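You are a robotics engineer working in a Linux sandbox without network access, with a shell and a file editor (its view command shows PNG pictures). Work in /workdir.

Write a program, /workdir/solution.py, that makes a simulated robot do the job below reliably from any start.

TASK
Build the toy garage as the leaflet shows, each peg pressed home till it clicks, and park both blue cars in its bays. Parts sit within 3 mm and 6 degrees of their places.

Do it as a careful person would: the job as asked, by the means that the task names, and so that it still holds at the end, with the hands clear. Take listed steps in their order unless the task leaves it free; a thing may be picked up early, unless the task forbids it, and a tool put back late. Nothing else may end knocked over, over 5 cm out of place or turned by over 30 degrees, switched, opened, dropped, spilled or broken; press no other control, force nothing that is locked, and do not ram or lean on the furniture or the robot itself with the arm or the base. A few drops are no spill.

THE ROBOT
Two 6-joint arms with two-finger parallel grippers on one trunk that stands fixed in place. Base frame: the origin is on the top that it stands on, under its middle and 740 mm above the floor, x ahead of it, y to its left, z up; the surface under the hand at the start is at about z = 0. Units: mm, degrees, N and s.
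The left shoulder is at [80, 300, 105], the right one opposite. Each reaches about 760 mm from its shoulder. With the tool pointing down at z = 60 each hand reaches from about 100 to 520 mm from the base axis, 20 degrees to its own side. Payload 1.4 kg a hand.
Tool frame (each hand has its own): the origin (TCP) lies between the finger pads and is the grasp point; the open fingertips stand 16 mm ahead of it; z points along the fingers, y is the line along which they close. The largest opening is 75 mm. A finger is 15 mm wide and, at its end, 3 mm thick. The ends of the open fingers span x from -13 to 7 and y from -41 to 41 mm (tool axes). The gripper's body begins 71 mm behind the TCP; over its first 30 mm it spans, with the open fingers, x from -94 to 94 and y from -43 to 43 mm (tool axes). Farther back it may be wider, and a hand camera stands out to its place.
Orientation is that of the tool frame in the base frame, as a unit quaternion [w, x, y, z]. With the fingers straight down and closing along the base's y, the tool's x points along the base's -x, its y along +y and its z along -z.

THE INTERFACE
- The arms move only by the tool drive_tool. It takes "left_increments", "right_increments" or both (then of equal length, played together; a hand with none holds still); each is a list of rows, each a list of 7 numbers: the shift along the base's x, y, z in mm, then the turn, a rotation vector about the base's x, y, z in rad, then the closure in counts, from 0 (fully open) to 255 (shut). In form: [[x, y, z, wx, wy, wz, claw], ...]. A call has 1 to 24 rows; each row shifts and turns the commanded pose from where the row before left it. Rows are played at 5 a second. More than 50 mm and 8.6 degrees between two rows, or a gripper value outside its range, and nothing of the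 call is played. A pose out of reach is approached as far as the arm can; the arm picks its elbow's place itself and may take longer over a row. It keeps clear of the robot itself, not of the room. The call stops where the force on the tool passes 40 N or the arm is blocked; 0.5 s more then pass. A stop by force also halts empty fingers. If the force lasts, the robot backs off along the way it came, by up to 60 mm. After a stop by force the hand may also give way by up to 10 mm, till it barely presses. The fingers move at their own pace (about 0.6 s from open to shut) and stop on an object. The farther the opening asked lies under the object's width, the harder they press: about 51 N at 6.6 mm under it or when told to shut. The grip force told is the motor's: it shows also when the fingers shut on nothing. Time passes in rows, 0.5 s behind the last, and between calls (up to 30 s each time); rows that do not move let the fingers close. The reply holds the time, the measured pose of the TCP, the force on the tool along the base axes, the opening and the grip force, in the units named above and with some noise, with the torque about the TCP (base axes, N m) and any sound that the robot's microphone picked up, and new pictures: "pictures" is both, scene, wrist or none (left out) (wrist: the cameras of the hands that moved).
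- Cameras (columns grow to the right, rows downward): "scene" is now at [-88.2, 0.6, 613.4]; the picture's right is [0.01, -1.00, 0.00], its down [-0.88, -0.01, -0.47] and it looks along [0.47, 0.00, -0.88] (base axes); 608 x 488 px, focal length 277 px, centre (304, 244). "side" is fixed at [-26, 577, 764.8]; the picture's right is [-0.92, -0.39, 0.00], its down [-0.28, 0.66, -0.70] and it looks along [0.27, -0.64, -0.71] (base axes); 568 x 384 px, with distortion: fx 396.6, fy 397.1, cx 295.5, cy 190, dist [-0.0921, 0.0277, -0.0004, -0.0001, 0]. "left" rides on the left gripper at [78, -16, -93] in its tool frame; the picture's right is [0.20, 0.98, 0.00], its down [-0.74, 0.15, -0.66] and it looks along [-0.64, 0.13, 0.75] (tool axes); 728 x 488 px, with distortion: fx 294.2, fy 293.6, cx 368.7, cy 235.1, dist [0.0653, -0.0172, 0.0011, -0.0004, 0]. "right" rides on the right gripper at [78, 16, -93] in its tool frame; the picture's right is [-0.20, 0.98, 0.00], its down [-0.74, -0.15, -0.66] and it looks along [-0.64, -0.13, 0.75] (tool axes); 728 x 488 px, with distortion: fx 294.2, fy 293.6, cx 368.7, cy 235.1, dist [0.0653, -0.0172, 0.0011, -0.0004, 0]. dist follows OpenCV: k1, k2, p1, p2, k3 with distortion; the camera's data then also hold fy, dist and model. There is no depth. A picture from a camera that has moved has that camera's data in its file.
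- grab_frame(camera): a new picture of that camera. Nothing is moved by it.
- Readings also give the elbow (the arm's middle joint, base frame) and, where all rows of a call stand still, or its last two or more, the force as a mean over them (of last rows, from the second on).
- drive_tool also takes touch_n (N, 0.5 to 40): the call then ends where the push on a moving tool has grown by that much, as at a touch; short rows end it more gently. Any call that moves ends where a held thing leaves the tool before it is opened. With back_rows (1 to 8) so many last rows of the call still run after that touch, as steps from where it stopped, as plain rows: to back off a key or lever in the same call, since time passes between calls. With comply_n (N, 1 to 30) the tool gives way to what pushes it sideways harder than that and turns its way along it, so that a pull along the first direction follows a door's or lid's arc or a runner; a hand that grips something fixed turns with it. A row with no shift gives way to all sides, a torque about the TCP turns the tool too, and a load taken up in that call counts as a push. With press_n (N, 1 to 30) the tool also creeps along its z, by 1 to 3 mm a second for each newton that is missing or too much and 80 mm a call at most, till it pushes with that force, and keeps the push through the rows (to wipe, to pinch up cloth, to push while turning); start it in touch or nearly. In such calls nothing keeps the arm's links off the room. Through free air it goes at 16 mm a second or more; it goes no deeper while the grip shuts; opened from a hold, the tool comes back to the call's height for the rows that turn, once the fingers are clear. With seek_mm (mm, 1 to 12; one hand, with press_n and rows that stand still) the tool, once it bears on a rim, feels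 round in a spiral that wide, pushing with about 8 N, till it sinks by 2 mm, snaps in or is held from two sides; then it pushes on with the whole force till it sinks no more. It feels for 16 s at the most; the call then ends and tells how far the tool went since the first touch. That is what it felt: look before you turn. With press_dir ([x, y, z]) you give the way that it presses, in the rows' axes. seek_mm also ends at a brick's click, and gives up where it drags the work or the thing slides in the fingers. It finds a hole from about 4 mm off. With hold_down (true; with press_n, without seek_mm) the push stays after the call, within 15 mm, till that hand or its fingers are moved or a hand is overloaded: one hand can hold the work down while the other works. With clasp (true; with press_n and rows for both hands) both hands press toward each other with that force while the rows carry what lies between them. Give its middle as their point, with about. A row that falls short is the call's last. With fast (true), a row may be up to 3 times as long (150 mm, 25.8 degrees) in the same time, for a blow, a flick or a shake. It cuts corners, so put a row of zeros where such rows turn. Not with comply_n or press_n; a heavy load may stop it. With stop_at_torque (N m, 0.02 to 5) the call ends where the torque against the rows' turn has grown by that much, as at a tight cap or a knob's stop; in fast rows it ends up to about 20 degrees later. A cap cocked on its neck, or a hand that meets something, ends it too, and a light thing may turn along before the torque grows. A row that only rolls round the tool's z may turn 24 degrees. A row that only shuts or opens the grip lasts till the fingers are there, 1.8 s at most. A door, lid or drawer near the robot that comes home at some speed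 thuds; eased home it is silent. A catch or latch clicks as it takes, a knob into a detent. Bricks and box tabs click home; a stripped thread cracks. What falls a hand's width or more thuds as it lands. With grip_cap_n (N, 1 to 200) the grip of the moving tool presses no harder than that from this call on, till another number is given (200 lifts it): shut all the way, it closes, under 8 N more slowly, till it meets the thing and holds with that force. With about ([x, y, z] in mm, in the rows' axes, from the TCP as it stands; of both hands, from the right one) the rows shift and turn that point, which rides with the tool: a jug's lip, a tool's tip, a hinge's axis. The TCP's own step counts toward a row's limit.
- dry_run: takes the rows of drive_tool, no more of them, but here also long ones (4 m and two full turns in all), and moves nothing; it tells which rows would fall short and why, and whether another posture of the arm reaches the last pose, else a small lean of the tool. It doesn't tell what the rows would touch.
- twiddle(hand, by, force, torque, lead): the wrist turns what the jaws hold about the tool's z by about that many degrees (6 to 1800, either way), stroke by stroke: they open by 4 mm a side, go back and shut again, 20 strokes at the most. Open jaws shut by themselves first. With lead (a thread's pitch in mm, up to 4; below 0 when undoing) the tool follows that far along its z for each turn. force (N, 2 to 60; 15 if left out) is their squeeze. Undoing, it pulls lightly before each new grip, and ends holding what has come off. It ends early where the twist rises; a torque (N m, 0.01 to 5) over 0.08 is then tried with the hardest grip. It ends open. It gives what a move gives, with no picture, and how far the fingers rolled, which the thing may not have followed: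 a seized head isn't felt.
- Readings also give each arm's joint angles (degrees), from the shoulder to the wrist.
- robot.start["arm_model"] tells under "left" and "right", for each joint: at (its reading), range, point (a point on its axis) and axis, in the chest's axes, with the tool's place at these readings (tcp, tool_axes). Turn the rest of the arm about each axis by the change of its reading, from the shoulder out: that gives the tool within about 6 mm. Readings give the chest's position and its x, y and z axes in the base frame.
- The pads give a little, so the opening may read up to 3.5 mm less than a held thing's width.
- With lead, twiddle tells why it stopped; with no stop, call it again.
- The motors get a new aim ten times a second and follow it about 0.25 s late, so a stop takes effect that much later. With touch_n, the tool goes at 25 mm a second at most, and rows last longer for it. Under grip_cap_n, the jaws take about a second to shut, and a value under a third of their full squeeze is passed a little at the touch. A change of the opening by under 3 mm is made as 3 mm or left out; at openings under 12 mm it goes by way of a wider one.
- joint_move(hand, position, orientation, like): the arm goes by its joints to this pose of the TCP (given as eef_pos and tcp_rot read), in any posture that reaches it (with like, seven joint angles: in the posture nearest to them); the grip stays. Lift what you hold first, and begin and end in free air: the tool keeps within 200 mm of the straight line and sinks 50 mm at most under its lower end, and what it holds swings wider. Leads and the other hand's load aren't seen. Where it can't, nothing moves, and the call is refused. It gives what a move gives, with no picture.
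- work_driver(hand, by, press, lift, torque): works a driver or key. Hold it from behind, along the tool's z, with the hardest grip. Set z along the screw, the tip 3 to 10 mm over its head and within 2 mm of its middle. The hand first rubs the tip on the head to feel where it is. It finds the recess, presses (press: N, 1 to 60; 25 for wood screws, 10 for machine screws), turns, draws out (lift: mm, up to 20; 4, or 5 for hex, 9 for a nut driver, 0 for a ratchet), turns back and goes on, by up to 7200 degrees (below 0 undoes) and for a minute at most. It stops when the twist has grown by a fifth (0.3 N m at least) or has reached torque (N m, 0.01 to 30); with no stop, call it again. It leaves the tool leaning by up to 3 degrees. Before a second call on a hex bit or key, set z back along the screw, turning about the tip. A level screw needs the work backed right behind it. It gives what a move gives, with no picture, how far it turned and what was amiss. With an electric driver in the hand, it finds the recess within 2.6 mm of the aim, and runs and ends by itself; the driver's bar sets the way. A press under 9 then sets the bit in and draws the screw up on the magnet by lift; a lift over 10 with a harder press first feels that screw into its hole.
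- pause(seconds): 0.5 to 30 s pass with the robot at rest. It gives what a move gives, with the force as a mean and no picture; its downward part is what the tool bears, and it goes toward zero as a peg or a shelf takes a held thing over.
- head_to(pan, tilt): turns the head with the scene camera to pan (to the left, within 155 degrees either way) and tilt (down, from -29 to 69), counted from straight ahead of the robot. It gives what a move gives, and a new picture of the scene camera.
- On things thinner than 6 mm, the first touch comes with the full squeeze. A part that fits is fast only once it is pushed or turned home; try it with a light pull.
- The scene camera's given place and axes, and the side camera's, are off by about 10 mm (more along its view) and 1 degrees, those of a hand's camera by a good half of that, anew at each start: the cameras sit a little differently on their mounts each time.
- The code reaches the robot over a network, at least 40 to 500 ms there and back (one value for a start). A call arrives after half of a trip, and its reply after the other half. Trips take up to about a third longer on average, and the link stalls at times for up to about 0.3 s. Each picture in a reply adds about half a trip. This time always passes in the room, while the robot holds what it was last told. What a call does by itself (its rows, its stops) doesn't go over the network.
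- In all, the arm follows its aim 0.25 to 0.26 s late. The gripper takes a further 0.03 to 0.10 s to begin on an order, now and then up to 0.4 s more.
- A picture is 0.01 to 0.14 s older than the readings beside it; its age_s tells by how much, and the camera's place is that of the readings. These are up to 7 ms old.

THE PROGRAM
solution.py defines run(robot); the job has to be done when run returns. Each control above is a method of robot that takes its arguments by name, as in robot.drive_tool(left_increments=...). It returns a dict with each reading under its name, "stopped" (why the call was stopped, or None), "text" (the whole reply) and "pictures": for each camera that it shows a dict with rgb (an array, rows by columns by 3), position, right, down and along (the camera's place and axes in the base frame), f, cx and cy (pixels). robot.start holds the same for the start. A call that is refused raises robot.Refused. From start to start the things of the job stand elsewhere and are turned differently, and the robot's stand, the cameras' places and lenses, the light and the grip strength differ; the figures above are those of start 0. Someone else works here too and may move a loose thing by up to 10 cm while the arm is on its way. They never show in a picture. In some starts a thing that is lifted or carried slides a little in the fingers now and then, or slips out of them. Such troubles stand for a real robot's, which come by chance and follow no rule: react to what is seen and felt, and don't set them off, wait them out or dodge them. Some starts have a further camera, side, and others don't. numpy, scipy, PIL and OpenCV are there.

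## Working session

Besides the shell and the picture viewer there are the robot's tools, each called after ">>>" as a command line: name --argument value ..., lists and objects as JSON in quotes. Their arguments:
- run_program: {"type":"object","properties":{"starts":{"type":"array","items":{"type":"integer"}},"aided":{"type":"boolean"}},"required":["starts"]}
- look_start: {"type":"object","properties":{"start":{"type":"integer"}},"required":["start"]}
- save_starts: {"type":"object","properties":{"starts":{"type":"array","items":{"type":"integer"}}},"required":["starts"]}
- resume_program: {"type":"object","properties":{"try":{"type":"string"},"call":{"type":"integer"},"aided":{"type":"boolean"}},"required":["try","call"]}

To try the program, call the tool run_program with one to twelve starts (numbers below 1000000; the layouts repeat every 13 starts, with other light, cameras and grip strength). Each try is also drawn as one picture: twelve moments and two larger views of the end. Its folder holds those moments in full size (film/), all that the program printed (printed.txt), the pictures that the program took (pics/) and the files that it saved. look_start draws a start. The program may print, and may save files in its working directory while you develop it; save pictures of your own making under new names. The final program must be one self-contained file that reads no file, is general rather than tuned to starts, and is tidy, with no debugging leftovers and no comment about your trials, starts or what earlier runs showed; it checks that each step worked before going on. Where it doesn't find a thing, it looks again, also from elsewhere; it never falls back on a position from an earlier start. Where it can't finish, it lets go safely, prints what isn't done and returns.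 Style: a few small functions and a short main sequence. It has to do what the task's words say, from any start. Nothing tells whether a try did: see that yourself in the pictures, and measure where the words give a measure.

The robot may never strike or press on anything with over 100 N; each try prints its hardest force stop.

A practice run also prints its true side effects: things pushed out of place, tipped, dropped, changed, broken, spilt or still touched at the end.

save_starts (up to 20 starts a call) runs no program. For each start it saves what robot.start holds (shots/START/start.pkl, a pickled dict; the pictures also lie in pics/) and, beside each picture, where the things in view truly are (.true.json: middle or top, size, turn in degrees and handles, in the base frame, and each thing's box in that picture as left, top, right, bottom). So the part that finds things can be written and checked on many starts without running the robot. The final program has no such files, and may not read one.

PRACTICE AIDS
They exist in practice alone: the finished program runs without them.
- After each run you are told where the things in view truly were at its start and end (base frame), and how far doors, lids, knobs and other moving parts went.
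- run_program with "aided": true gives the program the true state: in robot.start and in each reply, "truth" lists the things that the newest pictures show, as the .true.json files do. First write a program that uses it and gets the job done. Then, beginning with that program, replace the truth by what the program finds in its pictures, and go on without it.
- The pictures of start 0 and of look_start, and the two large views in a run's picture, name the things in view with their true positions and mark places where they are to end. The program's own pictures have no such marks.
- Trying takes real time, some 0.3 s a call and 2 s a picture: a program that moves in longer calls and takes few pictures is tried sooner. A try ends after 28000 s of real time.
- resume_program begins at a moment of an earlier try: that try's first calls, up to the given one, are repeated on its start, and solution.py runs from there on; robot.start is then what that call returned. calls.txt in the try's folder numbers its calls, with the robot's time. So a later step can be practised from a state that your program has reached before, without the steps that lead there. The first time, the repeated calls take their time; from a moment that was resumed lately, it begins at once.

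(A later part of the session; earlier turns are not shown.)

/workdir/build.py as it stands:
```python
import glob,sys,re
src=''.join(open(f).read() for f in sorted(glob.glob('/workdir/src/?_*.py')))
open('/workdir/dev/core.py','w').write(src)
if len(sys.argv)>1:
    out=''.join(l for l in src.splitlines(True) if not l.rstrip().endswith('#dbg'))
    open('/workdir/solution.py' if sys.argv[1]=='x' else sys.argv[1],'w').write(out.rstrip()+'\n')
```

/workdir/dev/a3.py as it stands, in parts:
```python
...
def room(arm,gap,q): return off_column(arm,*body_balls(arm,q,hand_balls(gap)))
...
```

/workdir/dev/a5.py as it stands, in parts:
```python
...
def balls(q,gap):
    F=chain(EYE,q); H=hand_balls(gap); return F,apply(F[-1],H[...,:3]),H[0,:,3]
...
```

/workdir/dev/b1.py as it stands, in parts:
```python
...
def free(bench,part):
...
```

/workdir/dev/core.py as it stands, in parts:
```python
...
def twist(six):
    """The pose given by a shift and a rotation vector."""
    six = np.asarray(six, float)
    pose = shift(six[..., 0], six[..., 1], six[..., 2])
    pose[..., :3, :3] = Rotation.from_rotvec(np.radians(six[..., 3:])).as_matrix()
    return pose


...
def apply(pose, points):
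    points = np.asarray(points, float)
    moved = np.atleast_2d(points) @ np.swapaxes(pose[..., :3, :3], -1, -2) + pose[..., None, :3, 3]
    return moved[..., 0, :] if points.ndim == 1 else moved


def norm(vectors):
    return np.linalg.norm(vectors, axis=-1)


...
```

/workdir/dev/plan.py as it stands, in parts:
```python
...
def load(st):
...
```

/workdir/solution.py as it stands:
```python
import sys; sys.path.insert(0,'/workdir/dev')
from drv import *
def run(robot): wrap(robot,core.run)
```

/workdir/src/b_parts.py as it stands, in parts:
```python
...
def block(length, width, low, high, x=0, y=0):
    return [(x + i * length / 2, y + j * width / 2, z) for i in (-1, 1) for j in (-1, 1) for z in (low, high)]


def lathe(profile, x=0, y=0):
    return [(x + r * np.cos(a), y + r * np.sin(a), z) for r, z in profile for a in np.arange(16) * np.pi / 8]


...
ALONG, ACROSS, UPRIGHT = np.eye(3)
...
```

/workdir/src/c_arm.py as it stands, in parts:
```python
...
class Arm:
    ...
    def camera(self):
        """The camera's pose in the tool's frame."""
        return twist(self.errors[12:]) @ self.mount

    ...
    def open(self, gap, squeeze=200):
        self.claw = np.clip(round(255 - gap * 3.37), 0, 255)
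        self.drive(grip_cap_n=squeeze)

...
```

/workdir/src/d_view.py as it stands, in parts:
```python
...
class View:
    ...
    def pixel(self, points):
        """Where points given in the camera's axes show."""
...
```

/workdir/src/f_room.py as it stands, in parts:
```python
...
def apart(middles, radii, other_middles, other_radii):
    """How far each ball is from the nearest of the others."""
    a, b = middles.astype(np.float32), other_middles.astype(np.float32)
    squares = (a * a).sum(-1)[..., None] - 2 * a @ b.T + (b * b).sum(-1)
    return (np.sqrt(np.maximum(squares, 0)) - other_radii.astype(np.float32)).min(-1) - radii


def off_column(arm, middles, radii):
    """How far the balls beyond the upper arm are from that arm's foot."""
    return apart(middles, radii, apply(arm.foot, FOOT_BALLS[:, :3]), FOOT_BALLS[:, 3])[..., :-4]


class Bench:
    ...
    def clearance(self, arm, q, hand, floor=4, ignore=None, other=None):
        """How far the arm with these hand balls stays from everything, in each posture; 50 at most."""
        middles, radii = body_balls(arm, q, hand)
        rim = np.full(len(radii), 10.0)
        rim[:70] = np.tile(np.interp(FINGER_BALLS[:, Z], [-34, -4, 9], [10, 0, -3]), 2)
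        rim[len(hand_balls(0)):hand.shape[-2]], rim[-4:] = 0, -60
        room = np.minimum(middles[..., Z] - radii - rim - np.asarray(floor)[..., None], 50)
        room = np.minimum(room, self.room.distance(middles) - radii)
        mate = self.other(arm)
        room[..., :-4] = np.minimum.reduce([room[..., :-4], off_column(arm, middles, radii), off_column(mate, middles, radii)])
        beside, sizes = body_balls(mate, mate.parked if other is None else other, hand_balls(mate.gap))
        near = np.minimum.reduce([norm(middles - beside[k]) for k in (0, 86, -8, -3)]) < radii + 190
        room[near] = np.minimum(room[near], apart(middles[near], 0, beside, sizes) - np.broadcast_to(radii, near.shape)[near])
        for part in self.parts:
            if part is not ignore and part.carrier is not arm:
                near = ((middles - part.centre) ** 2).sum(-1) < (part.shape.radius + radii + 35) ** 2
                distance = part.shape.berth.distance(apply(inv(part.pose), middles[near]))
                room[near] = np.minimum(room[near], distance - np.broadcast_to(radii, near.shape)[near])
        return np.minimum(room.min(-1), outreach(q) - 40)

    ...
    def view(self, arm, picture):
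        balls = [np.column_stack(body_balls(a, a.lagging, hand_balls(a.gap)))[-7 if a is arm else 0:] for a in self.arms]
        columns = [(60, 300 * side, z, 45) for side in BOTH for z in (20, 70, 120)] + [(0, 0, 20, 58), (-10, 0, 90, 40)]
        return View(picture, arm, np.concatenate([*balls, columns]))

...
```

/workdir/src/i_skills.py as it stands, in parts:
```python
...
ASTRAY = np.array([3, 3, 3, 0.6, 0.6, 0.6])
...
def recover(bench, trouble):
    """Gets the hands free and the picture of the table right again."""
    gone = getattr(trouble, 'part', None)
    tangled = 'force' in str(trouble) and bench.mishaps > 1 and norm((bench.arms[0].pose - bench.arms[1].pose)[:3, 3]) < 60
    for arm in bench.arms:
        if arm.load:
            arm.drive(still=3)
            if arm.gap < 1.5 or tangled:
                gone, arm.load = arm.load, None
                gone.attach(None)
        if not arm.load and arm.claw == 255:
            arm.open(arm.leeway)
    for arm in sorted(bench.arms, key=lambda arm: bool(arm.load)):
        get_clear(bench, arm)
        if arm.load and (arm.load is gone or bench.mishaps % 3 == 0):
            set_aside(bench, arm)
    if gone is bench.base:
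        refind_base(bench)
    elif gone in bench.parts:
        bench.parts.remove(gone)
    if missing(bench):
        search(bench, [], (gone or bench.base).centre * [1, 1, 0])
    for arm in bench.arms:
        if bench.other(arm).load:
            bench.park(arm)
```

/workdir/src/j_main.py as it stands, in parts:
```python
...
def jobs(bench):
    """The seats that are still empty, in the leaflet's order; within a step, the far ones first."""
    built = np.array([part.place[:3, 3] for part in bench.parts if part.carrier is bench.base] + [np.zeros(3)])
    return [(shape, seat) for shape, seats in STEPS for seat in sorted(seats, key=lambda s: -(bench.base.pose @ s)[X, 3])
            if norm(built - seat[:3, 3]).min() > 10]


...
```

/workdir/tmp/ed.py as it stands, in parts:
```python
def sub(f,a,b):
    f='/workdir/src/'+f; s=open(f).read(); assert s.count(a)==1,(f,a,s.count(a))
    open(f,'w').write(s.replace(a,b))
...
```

```bash
cd /workdir && grep -n "a base is not where" -B14 -A8 runs/035_start83/out.txt | cut -c1-190; echo ......; grep -n "cannot be seated" -B16 -A3 runs/035_start83/out.txt | cut -c1-190; echo ......; grep -n "stopped: out of reach" -B12 -A5 runs/035_start83/out.txt | cut -c1-250
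```

```text
127-      track pillar [0.88 0.83 0.83 0.85 0.73] [-0.2  -2.8  -0.6   0.02 -0.09  0.35]
128-  line [ 1.52 -1.62  0.65 -0.1  -0.04  0.15] [ 0.  -0.5  1.4]
129-    [318] look left [-0.89  0.07  0.46 -0.14  0.11 -0.18] pillar:1.00/73 pillar:0.98/65 pillar:0.89/91 lamp:0.85/20 lamp:0.98/55 tray:0.95/20
130-      track pillar [0.94 0.88 0.87 0.87 0.55] [ 0.13  1.66  2.69 -0.06  0.36 -0.2 ]
131-  line [-1.   -0.57 -0.95  0.01 -0.28 -0.05] [-2.8  3.   0.1]
132-  at grasp [-1.   -0.57 -0.95  0.01 -0.28 -0.05] [-2.8  3.   0.1]
133-    shut 17.7 [-0.1  0.   0.4]
134-    shut 17.1 [-0.3 -0.7  0.5]
135-    shut 17.1 [ 0.6 -0.7  0. ]
136-  gap 17.1 18 [ 0.6 -0.7  0. ]
137-      track pillar [0.88 0.81 0.83 0.82 0.61] [ 1.52 -0.23 -2.12 -0.09 -2.03 -0.13]
138-    [332] load left 0.88 slid [ 3.26 -0.23 -0.43 -0.09 -1.59 -0.13] truth-mine [-0.5  -1.12 -1.  ] tilt 0/1
139-  direct left [ inf  inf 2.8  9.29]
140-seat left [ 0.03 -0.47 -0.88] [  0.22  -1.57  57.77 111.55 111.25 -28.25]
141:a base is not where it was
142-== checkpoint 364 pillar cpu 103 clock 634.1
143-  direct left [ inf  inf 2.76 8.87]
144-seat left [ 0.03 -0.48 -0.88] [  0.22  -1.57  57.77 111.55 111.25 -28.25]
145-  watcher 536 [ -31.06 -256.48  176.12] 1.0 0.56
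146-    [378] look right [-0.84  0.12  1.58 -0.17  0.03 -0.04] base:0.78/323 pump:0.76/107 pump:0.86/120
147-    [380] look left [ 0.97 -0.79 -2.18 -0.08  0.3   0.08] base:0.89/61
148-      track pillar [0.89 0.83 0.82 0.83 0.6 ] [-0.46 -0.11  0.1  -0.07  0.6  -0.19]
149-    [380] load left 0.89 slid [ 2.79 -0.12 -0.37 -0.07 -0.99 -0.19] truth-mine [-0.31  2.12 -2.13] tilt 2/2
......
223-  open 48.4 31
224-    [486] look right [ 3.26 -0.13  0.59  0.18 -0.17  0.  ] pillar:0.95/83 pillar:0.99/73 tray:0.74/93
225-      track pillar [0.87 0.82 0.82 0.82 0.42] [ 2.11  4.74 -0.99 -0.12 -0.03 -0.57]
226-  line [ 2.32 -1.13 -1.07 -0.05 -0.09  0.25] [-0.2 -0.3  0.4]
227-    [490] look right [ 0.32 -0.37 -0.61 -0.27  0.11  0.13] pillar:1.00/27 pillar:0.96/72 tray:0.79/75
228-      track pillar [0.75 0.69 0.69 0.7  0.43] [-0.65 -1.43  0.1  -0.04  0.03  0.18]
229-  line [-2.07  0.77  1.09 -0.34  0.09 -0.16] [-0.3 -0.1  1.6]
230-  at grasp [-0.92  0.27 -0.14 -0.18  0.57 -0.14] [-1.   0.2  0.6]
231-    shut 18.0 [-0.4 -0.2  0. ]
232-    shut 17.1 [ 0.  -0.1 -0.7]
233-    shut 17.1 [-0.2  0.7 -0.1]
234-  gap 17.1 18 [-0.2  0.7 -0.1]
235-      track pillar [0.87 0.81 0.67 0.8  0.66] [ 1.82  0.19 -2.35  0.34 -1.86 -0.24]
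236-    [508] load right 0.87 slid [ 2.89  0.18 -2.11  0.34 -2.39 -0.24] truth-mine [ 0.57 -6.4  -1.58] tilt 1/1
237-  direct right [inf inf inf inf]
238-  via inf inf
239:a pillar cannot be seated as it is held
240-  search [ 460.   -182.47   15.  ] 1 {'pillar': 1} 0
241-  search [ 458.97 -193.97   42.09] 1 {'pillar': 1} 1
242-== checkpoint 542 pillar cpu 129 clock 894.3
......
306-      track pillar [0.86 0.78 0.74 0.75 0.78] [ 0.03  0.01 -0.01 -0.34 -0.03  0.28]
307-    [658] load right 0.86 slid [ 1.99  0.01 -1.83 -0.34  0.14  0.28] truth-mine [-0.34 -1.04  0.22] tilt 1/1
308-      track pillar [0.95 0.88 0.9  0.91 0.88] [ 0.38 -1.2  -2.46 -0.16 -0.33 -0.05]
309-      cross 0.95 [ 0.35 -1.4  -1.09] [ 0.46 -0.28 -0.2 ]
310-    [658] load right 0.95 slid [ 1.99  0.01 -1.83 -0.34  0.14  0.28] truth-mine [ 0.1  -1.35  0.42] tilt 1/1
311-  off [-1.    0.58 10.58] [ 0.11  0.64 -0.27]
312-  aimed [ 0.  0. -0.] [ 0.32  0.75 13.42] [ 0.18  0.29 -0.33]
313-  pecked [-0.71 -0.87  2.25] [-0.5 -1.9 -1.2]
314-  down [0.31 0.42 1.51] [1.1 3.7 1.3]
315-  press 10 [-2.23  0.16 -2.19] [-0.3 -1.   6. ]
316-  press 17 [-3.53 -0.17 -4.1 ] [ 0.  -0.1 14.4]
317-    [673] right  {'right hand out of reach, approached as far as the arm can': 'row 1 (row 1: the arm would meet the other arm; short by 16.0 mm and 3.0 degrees)', 'heard': 'snap'}
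318:the right arm was stopped: out of reach
319-== checkpoint 679 pillar cpu 146 clock 1106.5
320-pick pillar [ 458.27 -136.03   43.57] left (np.int64(18), np.int64(31)) [-0.01 -0.71 -0.7 ]
321-  open 48.4 31
322-    [689] look left [ 2.13  1.84  2.21  0.24  0.47 -0.08] pillar:1.00/57 lamp:0.97/58 tray:0.95/38
323-      track pillar [0.85 0.81 0.78 0.81 0.8 ] [-1.37 -4.81 -0.79 -0.18 -0.06  0.62]
```

```bash
cd /workdir && python build.py x && cp solution.py tmp/cand.py && awk 'length>125 {print FILENAME":"FNR": "length": "$0}' src/*.py | grep -v '#dbg' | cut -c1-220; wc solution.py; sed -n 1,30p solution.py
```

```text
src/b_parts.py:137: 133:              grips=[*[((x, 0, z), ACROSS, 48, cost) for x, z, cost in ((-30, 35, 0), (-45, 58, 0.5), (-18, 42, 0.2), (-3, 32, 0.5))],
src/b_parts.py:153: 127:              grips=[((0, 0, z), way, width, cost) for z, width, cost in ((12, 14, 0), (60, 15, 3)) for way in (ALONG, ACROSS)])
src/b_parts.py:170: 128:             grips=[((0, 0, 11), ACROSS, 31, 0), *[((x, 0, 10), ACROSS, 32, 1) for x in (-21, 21)], ((4, 0, 15), UPRIGHT, 26, 2),
src/d_view.py:95: 126:                     (self.balls[k, 3] + 2.5) * self.focal[0] * norm(middles[k]) / middles[k, Z] ** 2), int(middles[k, Z]), -1)
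src/d_view.py:105: 127:             self.free[rows, columns] = np.clip(np.maximum(to_front, to_pad * (side * camera[Y, 3] < self.gap / 2 - 3)), 2, 160)
src/f_room.py:65: 136:         self.room = Solids([lathe([(55, -50), (55, 70)]), lathe([(45, 70)]) + lathe([(50, 520)], -155), block(200, 170, 500, 750, -110),
src/f_room.py:83: 127:         room[..., :-4] = np.minimum.reduce([room[..., :-4], off_column(arm, middles, radii), off_column(mate, middles, radii)])
src/f_room.py:86: 126:         room[near] = np.minimum(room[near], apart(middles[near], 0, beside, sizes) - np.broadcast_to(radii, near.shape)[near])
src/f_room.py:96: 127:         points = apply(arm.load.place, np.r_[arm.load.shape.points[:70], arm.load.shape.box]) if arm.load else np.zeros((0, 3))
src/g_plan.py:6: 127: SLIPS = twist([(0, 0, 0.5, 0, 0, 0), (2.5, 0, 2, 0, 1.5, 0), (-2.5, 0, 1, 0, -1.5, 0)])  # how a grasp may differ from its plan
src/i_skills.py:37: 133:         fits.append(((close - norm(view.slack / ASTRAY) ** 2 / 6) / (sought + 1), found, view.slack, [part.place for part in shown]))
src/j_main.py:88: 129:         print(f'Giving up: {trouble}. Not in place:', ', '.join(shape.name for shape, _ in jobs(bench)) if bench.base else 'all')
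  2100  14140 110536 solution.py
"""Builds the toy garage as its leaflet shows, with two soft arms and their hand cameras."""
import copy

import cv2
import numpy as np
from scipy.spatial import ConvexHull
from scipy.spatial.transform import Rotation

X, Y, Z = 0, 1, 2
EYE = np.eye(4)


class Trouble(Exception):
    """A step did not work out."""


class Gone(Trouble):
    """A part is not where or how it was taken to be, and has to be looked for again."""

    def __init__(self, part, sign='is not where it was'):
        super().__init__(f'a {part.shape.name} {sign}')
        self.part = part


# ---------------------------------------------------------------- poses (4 x 4, mm and degrees, also in stacks)

def shift(x, y=0.0, z=0.0):
    pose = np.tile(EYE, np.broadcast(x, y, z).shape + (1, 1))
    pose[..., X, 3], pose[..., Y, 3], pose[..., Z, 3] = x, y, z
    return pose
```

```bash
cd /workdir && sed -n '113,173p' src/b_parts.py; sed -n '88,108p' src/d_view.py
```

```text
        return shift(-key[X], -key[Y], -apply(pose, self.corners)[:, Z].min()) @ pose


BOTH = (-1, 1)
ALONG, ACROSS, UPRIGHT = np.eye(3)
TIP = (11, 0.8)
WEDGE = [(-60.3, 0), (60.3, 0), (60.3, 5.7), (-60.3, 82)]
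WHEEL = [(6.5 * np.cos(a), 6.5 + 6.5 * np.sin(a)) for a in np.arange(16) * np.pi / 8]
BASE_PEGS = [*[peg(10, 10, 14, 24, x, 68 * s) for x in (-122, 0) for s in BOTH],
             peg(11, 5, 14, 23, -85, 0), peg(11, 5, 14, 23, -37, 0), peg(24, 10, 14, 23, 45.4, 0)]
DECK_PEGS = [peg(5, 11, 6, 15, -62, 0), *[peg(7, 7, 6, 15, -62, 41 * s) for s in BOTH],
             *[peg(30, 3.5, 6, 14, 0, 73 * s) for s in BOTH]]

BASE = Shape('base', [(block(279.8, 169.8, 0, 14), SLATE, 1.5), paint(123.5, 34.4, 14, -69.7, 0), *BASE_PEGS,
                      *[paint(17.2, 3.7, 14, 29.45 * k - 120.3, 52.8 * s) for k in range(9) for s in BOTH]],
             key=(80, 0, 12), step=4)
DECK = Shape('deck', [(block(150.5, 164.6, 0, 6), GREEN, 1), (block(56, 10, 6, 21.7), LIGHT, 1), *DECK_PEGS,
                      *[(lathe([(4.7, 6), (4.7, 6.1)], 61 * i, 68 * j), GREY, 0) for i in BOTH for j in BOTH],
                      *[paint(76, 1.4, 6, 0, 34 * i + 20.4 * j) for i in BOTH for j in BOTH],
                      *[paint(1.4, 42, 6, 37.65 * j, 34 * i) for i in BOTH for j in BOTH]],
             key=(52, 0, 5), grips=[((x, 0, 15), ACROSS, 10, abs(x) / 15) for x in (-18, 0, 18)], depths=[(10, 0)], step=4)
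RAMP = Shape('ramp', [(prism([*WEDGE[:2], (60.3, 1), (-60.3, 75.5)], 47.6), ORANGE, 0),
                      *[(prism(WEDGE, 3, 22.5 * s), ORANGE, 0) for s in BOTH]],
             key=(-25, 0, 25), socket=(-30.7, 0, 0), depths=[(3, 0), (10, 0.3)], step=3,
             grips=[*[((x, 0, z), ACROSS, 48, cost) for x, z, cost in ((-30, 35, 0), (-45, 58, 0.5), (-18, 42, 0.2), (-3, 32, 0.5))],
                    *[((15, y, 16.5), unit(np.array([0.278, 0, 0.96])), 42, 1) for y in (-6, 6)]],
             rests=[(0, 1, 0), (0, -1, 0), (-1, 0, 0), (76.3, 0, 120.6)])
PILLAR = Shape('pillar', [(block(18, 18, 0, 70), RED, 1), (lathe([(3.8, 70), (3.8, 80.6), (3.1, 82)]), RED, 0)],
               key=(0, 0, 35), grips=[((0, 0, z), way, 18, 0) for z in (20, 54) for way in (ALONG, ACROSS)],
               depths=[(3, 0), TIP], symmetry=4, rests=[(0, 1, 0)])
PUMP = Shape('pump', [(block(22.8, 15.9, 39, 45), RED, 1.8), (block(22, 15, 0, 39), LIGHT, 1.5),
                      *[(block(3, 3.9, 14, 32, 12.1 * s), DARK, 1.2) for s in BOTH],
                      *[(block(14, 0.1, 24.8, 34, 0, 7.55 * s), DARK, 0) for s in BOTH]],
             key=(0, 0, 42), depths=[(3, 0), TIP, (16, 2.5)], symmetry=2,
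             grips=[((0, 0, 31), ACROSS, 16, 0), ((0, 0, 11), ACROSS, 15, 0.3), ((0, 0, 41), ALONG, 23, 0.5),
                    ((0, 0, 6), ALONG, 22, 0.3), ((0, 0, 23), ALONG, 27, 1), ((0, 0, 22.5), UPRIGHT, 45, 1)],
             rests=[(0, 1, -0.01), (1, 0, -0.17), (0, 0, 1)], step=1.5)
LAMP = Shape('lamp', [(block(13.8, 13.8, 0, 18), DARK, 0.7), (lathe([(3.8, 18), (2.9, 52.4)]), DARK, 0),
                      (lathe([(4.1, 52.4), (7.55, 57.6), (7.55, 63.5), (3.1, 67.5)]), LIGHT, 0)],
             key=(0, 0, 9), depths=[(9, 0), (12, 0.3)], symmetry=4, rests=[(0, 1, -0.01)], step=1.5,
             grips=[((0, 0, z), way, width, cost) for z, width, cost in ((12, 14, 0), (60, 15, 3)) for way in (ALONG, ACROSS)])
SIGN = Shape('sign', [(block(4, 28, 35.2, 63), BLUE, 0.8), (block(13, 19, 0, 15.7), BLUE, 0.8),
                      (block(3.6, 5.8, 15.7, 35.2), GREY, 0)],
             key=(0, 10, 49), depths=[(9, 0), (12.5, 0.3)], symmetry=2, rests=[(1, 0, 0.095), (0, 1, -0.13)], step=1.5,
             grips=[((0, 0, 10.5), ALONG, 13, 0), ((0, 0, 10.5), ACROSS, 19, 0.3), ((0, 0, 50), ALONG, 4, 1),
                    ((0, 0, 50), ACROSS, 28, 2)])
RAIL = Shape('railing', [(block(40, 9, 0, 11), YELLOW, 0.5), (block(90, 8.6, 19.2, 24), YELLOW, 0.5),
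                         *[(block(6, 8.6, 11, 19.2, 14 * s), YELLOW, 0.5) for s in BOTH],
                         *[(block(6, 8.6, 0, 19.2, 42.1 * s), YELLOW, 0.5) for s in BOTH]],
             key=(0, 0, 5.5), depths=[(3, 0), (9, 0), (13, 0.5)], symmetry=2, rests=[(0, 1, 0), (0, 0, 1)],
             grips=[((0, 0, 14), ACROSS, 9, 0), *[((x, 0, 15), ACROSS, 9, 1) for x in (-40, 40)],
                    *[((x, 0, 12), UPRIGHT, 24, 0.5) for x in (-42, -14, 14, 42)]])
CAR = Shape('car', [(prism([(-33, 4), (33, 4), (33, 17), (-13.8, 17.4), (-33, 14)], 29.3), BLUE, 2),
                    (prism([(-11, 17), (25, 17), (13, 25), (-4, 25)], 23.8), DARK, 1),
                    (block(19, 25.2, 25, 26, 4.4), YELLOW, 0.4),
                    *[(prism([(x + 20.1 * i, z) for x, z in WHEEL], 4, 14 * j), DARK, 0.5) for i in BOTH for j in BOTH]],
            key=(-22, 0, 11), depths=[(8, 0), (14, 1)], rests=[(0, 1, 0), (0, -1, 0), (0, 0, 1)],
            grips=[((0, 0, 11), ACROSS, 31, 0), *[((x, 0, 10), ACROSS, 32, 1) for x in (-21, 21)], ((4, 0, 15), UPRIGHT, 26, 2),
                   ((5, 0, 21), ACROSS, 26, 3), ((0, 0, 10), ALONG, 66, 4)])



    def mask_robot(self):
        camera, middles = self.arm.camera, apply(inv(self.pose), self.balls[:, :3])
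        self.free[:] = 2000
        for k in np.argsort(-middles[:, Z]):
            if middles[k, Z] > max(self.balls[k, 3] + 10, 0.5 * norm(middles[k])):
                cv2.circle(self.free, np.int32(self.pixel(middles[k])), int(
                    (self.balls[k, 3] + 2.5) * self.focal[0] * norm(middles[k]) / middles[k, Z] ** 2), int(middles[k, Z]), -1)
        root = np.array([(6.7, 3, -70), (6.7, 25, -70), (-65, 3, -55)])
        for side in (self.arm.side, -self.arm.side):
            for points in (FINGER[3:12], np.r_[FINGER[:4], FINGER[11:], [(6.7, 0.5, -8)], root]):
                self.blank((points + [0, self.gap / 2, 0]) * [1, side, 1], 1)
            rows, columns = np.nonzero(self.free == 1)
            rays = (np.c_[columns, rows] - self.middle) / self.focal
            rays = np.c_[rays / (1 + self.distortion[0] * norm(rays)[:, None] ** 2), np.ones(len(rays))] @ camera[:3, :3].T
            to_front = (camera[X, 3] - 8) / np.maximum(-rays[:, X], 0.2)
            to_pad = (self.gap / 2 + 1.5 - side * camera[Y, 3]) / np.maximum(side * rays[:, Y], 0.01)
            self.free[rows, columns] = np.clip(np.maximum(to_front, to_pad * (side * camera[Y, 3] < self.gap / 2 - 3)), 2, 160)
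        self.blank(block(100, 190, -75, -58, -42))
        cv2.rectangle(self.free, (0, 0), np.subtract(self.free.shape[::-1], 1), 0, 9)
```

```bash
cd /workdir/tmp && cat > e.py <<'E'
from ed import *
sub('b_parts.py','''             grips=[*[((x, 0, z), ACROSS, 48, cost) for x, z, cost in ((-30, 35, 0), (-45, 58, 0.5), (-18, 42, 0.2), (-3, 32, 0.5))],
''','''             grips=[((-30, 0, 35), ACROSS, 48, 0), ((-45, 0, 58), ACROSS, 48, 0.5),
                    ((-18, 0, 42), ACROSS, 48, 0.2), ((-3, 0, 32), ACROSS, 48, 0.5),
''')
sub('b_parts.py','''             grips=[((0, 0, z), way, width, cost) for z, width, cost in ((12, 14, 0), (60, 15, 3)) for way in (ALONG, ACROSS)])
''','''             grips=[((0, 0, z), way, width, cost) for z, width, cost in ((12, 14, 0), (60, 15, 3))
                    for way in (ALONG, ACROSS)])
''')
sub('b_parts.py','''for x in (-21, 21)], ((4, 0, 15), UPRIGHT, 26, 2),
                   ((5, 0, 21)''','''for x in (-21, 21)],
                   ((4, 0, 15), UPRIGHT, 26, 2), ((5, 0, 21)''')
sub('d_view.py','''                cv2.circle(self.free, np.int32(self.pixel(middles[k])), int(
                    (self.balls[k, 3] + 2.5) * self.focal[0] * norm(middles[k]) / middles[k, Z] ** 2), int(middles[k, Z]), -1)
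''','''                radius = (self.balls[k, 3] + 2.5) * self.focal[0] * norm(middles[k]) / middles[k, Z] ** 2
                cv2.circle(self.free, np.int32(self.pixel(middles[k])), int(radius), int(middles[k, Z]), -1)
''')
sub('d_view.py','''            self.free[rows, columns] = np.clip(np.maximum(to_front, to_pad * (side * camera[Y, 3] < self.gap / 2 - 3)), 2, 160)
''','''            pad_shows = side * camera[Y, 3] < self.gap / 2 - 3
            self.free[rows, columns] = np.clip(np.maximum(to_front, to_pad * pad_shows), 2, 160)
''')
sub('f_room.py','''lathe([(50, 520)], -155), block(200, 170, 500, 750, -110),
''','''lathe([(50, 520)], -155),
                            block(200, 170, 500, 750, -110),
''')
sub('f_room.py','''        room[..., :-4] = np.minimum.reduce([room[..., :-4], off_column(arm, middles, radii), off_column(mate, middles, radii)])
''','''        for owner in self.arms:
            room[..., :-4] = np.minimum(room[..., :-4], off_column(owner, middles, radii))
''')
sub('f_room.py','''        room[near] = np.minimum(room[near], apart(middles[near], 0, beside, sizes) - np.broadcast_to(radii, near.shape)[near])
''','''        each = np.broadcast_to(radii, near.shape)
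        room[near] = np.minimum(room[near], apart(middles[near], each[near], beside, sizes))
''')
sub('f_room.py','''distance - np.broadcast_to(radii, near.shape)[near])''','''distance - each[near])''')
sub('f_room.py','''        points = apply(arm.load.place, np.r_[arm.load.shape.points[:70], arm.load.shape.box]) if arm.load else np.zeros((0, 3))
''','''        load = arm.load
        points = apply(load.place, np.r_[load.shape.points[:70], load.shape.box]) if load else np.zeros((0, 3))
''')
sub('g_plan.py','''SLIPS = twist([(0, 0, 0.5, 0, 0, 0), (2.5, 0, 2, 0, 1.5, 0), (-2.5, 0, 1, 0, -1.5, 0)])  # how a grasp may differ from its plan''','''SLIPS = twist([(0, 0, 0.5, 0, 0, 0), (2.5, 0, 2, 0, 1.5, 0), (-2.5, 0, 1, 0, -1.5, 0)])  # how a grasp may go amiss''')
sub('i_skills.py','''        fits.append(((close - norm(view.slack / ASTRAY) ** 2 / 6) / (sought + 1), found, view.slack, [part.place for part in shown]))
''','''        merit = (close - norm(view.slack / ASTRAY) ** 2 / 6) / (sought + 1)
        fits.append((merit, found, view.slack, [part.place for part in shown]))
''')
sub('j_main.py','''        print(f'Giving up: {trouble}. Not in place:', ', '.join(shape.name for shape, _ in jobs(bench)) if bench.base else 'all')
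''','''        undone = ', '.join(shape.name for shape, _ in jobs(bench)) if bench.base else 'all the parts'
        print(f'Giving up: {trouble}. Not in place: {undone}')
''')
E
python e.py && cd .. && python build.py && (cd dev && timeout 300 python plan.py 3 2>&1 | tail -5 | cut -c1-200) && python build.py x && cp solution.py tmp/final_036.py && grep -c dbg solution.py; python -c "import ast;ast.parse(open('/workdir/solution.py').read())"
```

```text
    ~~~~~~~~^^^^^^^^^^^
  File "/workdir/dev/core.py", line 543, in shut
    self.open(0, squeeze)
    ~~~~~~~~~^^^^^^^^^^^^
TypeError: open_() takes 2 positional arguments but 3 were given
0
```

```bash
cd /workdir/dev && grep -n "open_" plan.py | head; sed -i 's/def open_(\([a-z]*\), *\([a-z]*\))/def open_(\1,\2,squeeze=0)/' plan.py; timeout 400 python plan.py 3 7 2>&1 | tail -8 | cut -c1-200
```

```text
23:def open_(self,gap):
25:Arm.drive,Arm.follow,Arm.settle,Arm.open,Arm.relax=drive,follow,settle,open_,lambda s:None
3 base [321. 208.] -16.0 pumH:0l pumHHH:0l pil:1l pilHH:1l pilHH:1l pil:6r dec:10l(w429 0.9 0.6 [-197. -164.  111.]) ramHH:1l sigHH:1l lam:3l lam:4l car:0l car:3l raiH:1l raiH:1l 81
7 base [246. 129.] -178.0 pumH:1l pumH:1l pil:5l pil:3l pil:2r pilHH:1l dec:0l(w437 1.0 0.6 [ -65. -281.  135.]) ram:1l sigHH:2l lam:3l lam:3l car:3r car:2r rai:3r raiH:2l 79
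```

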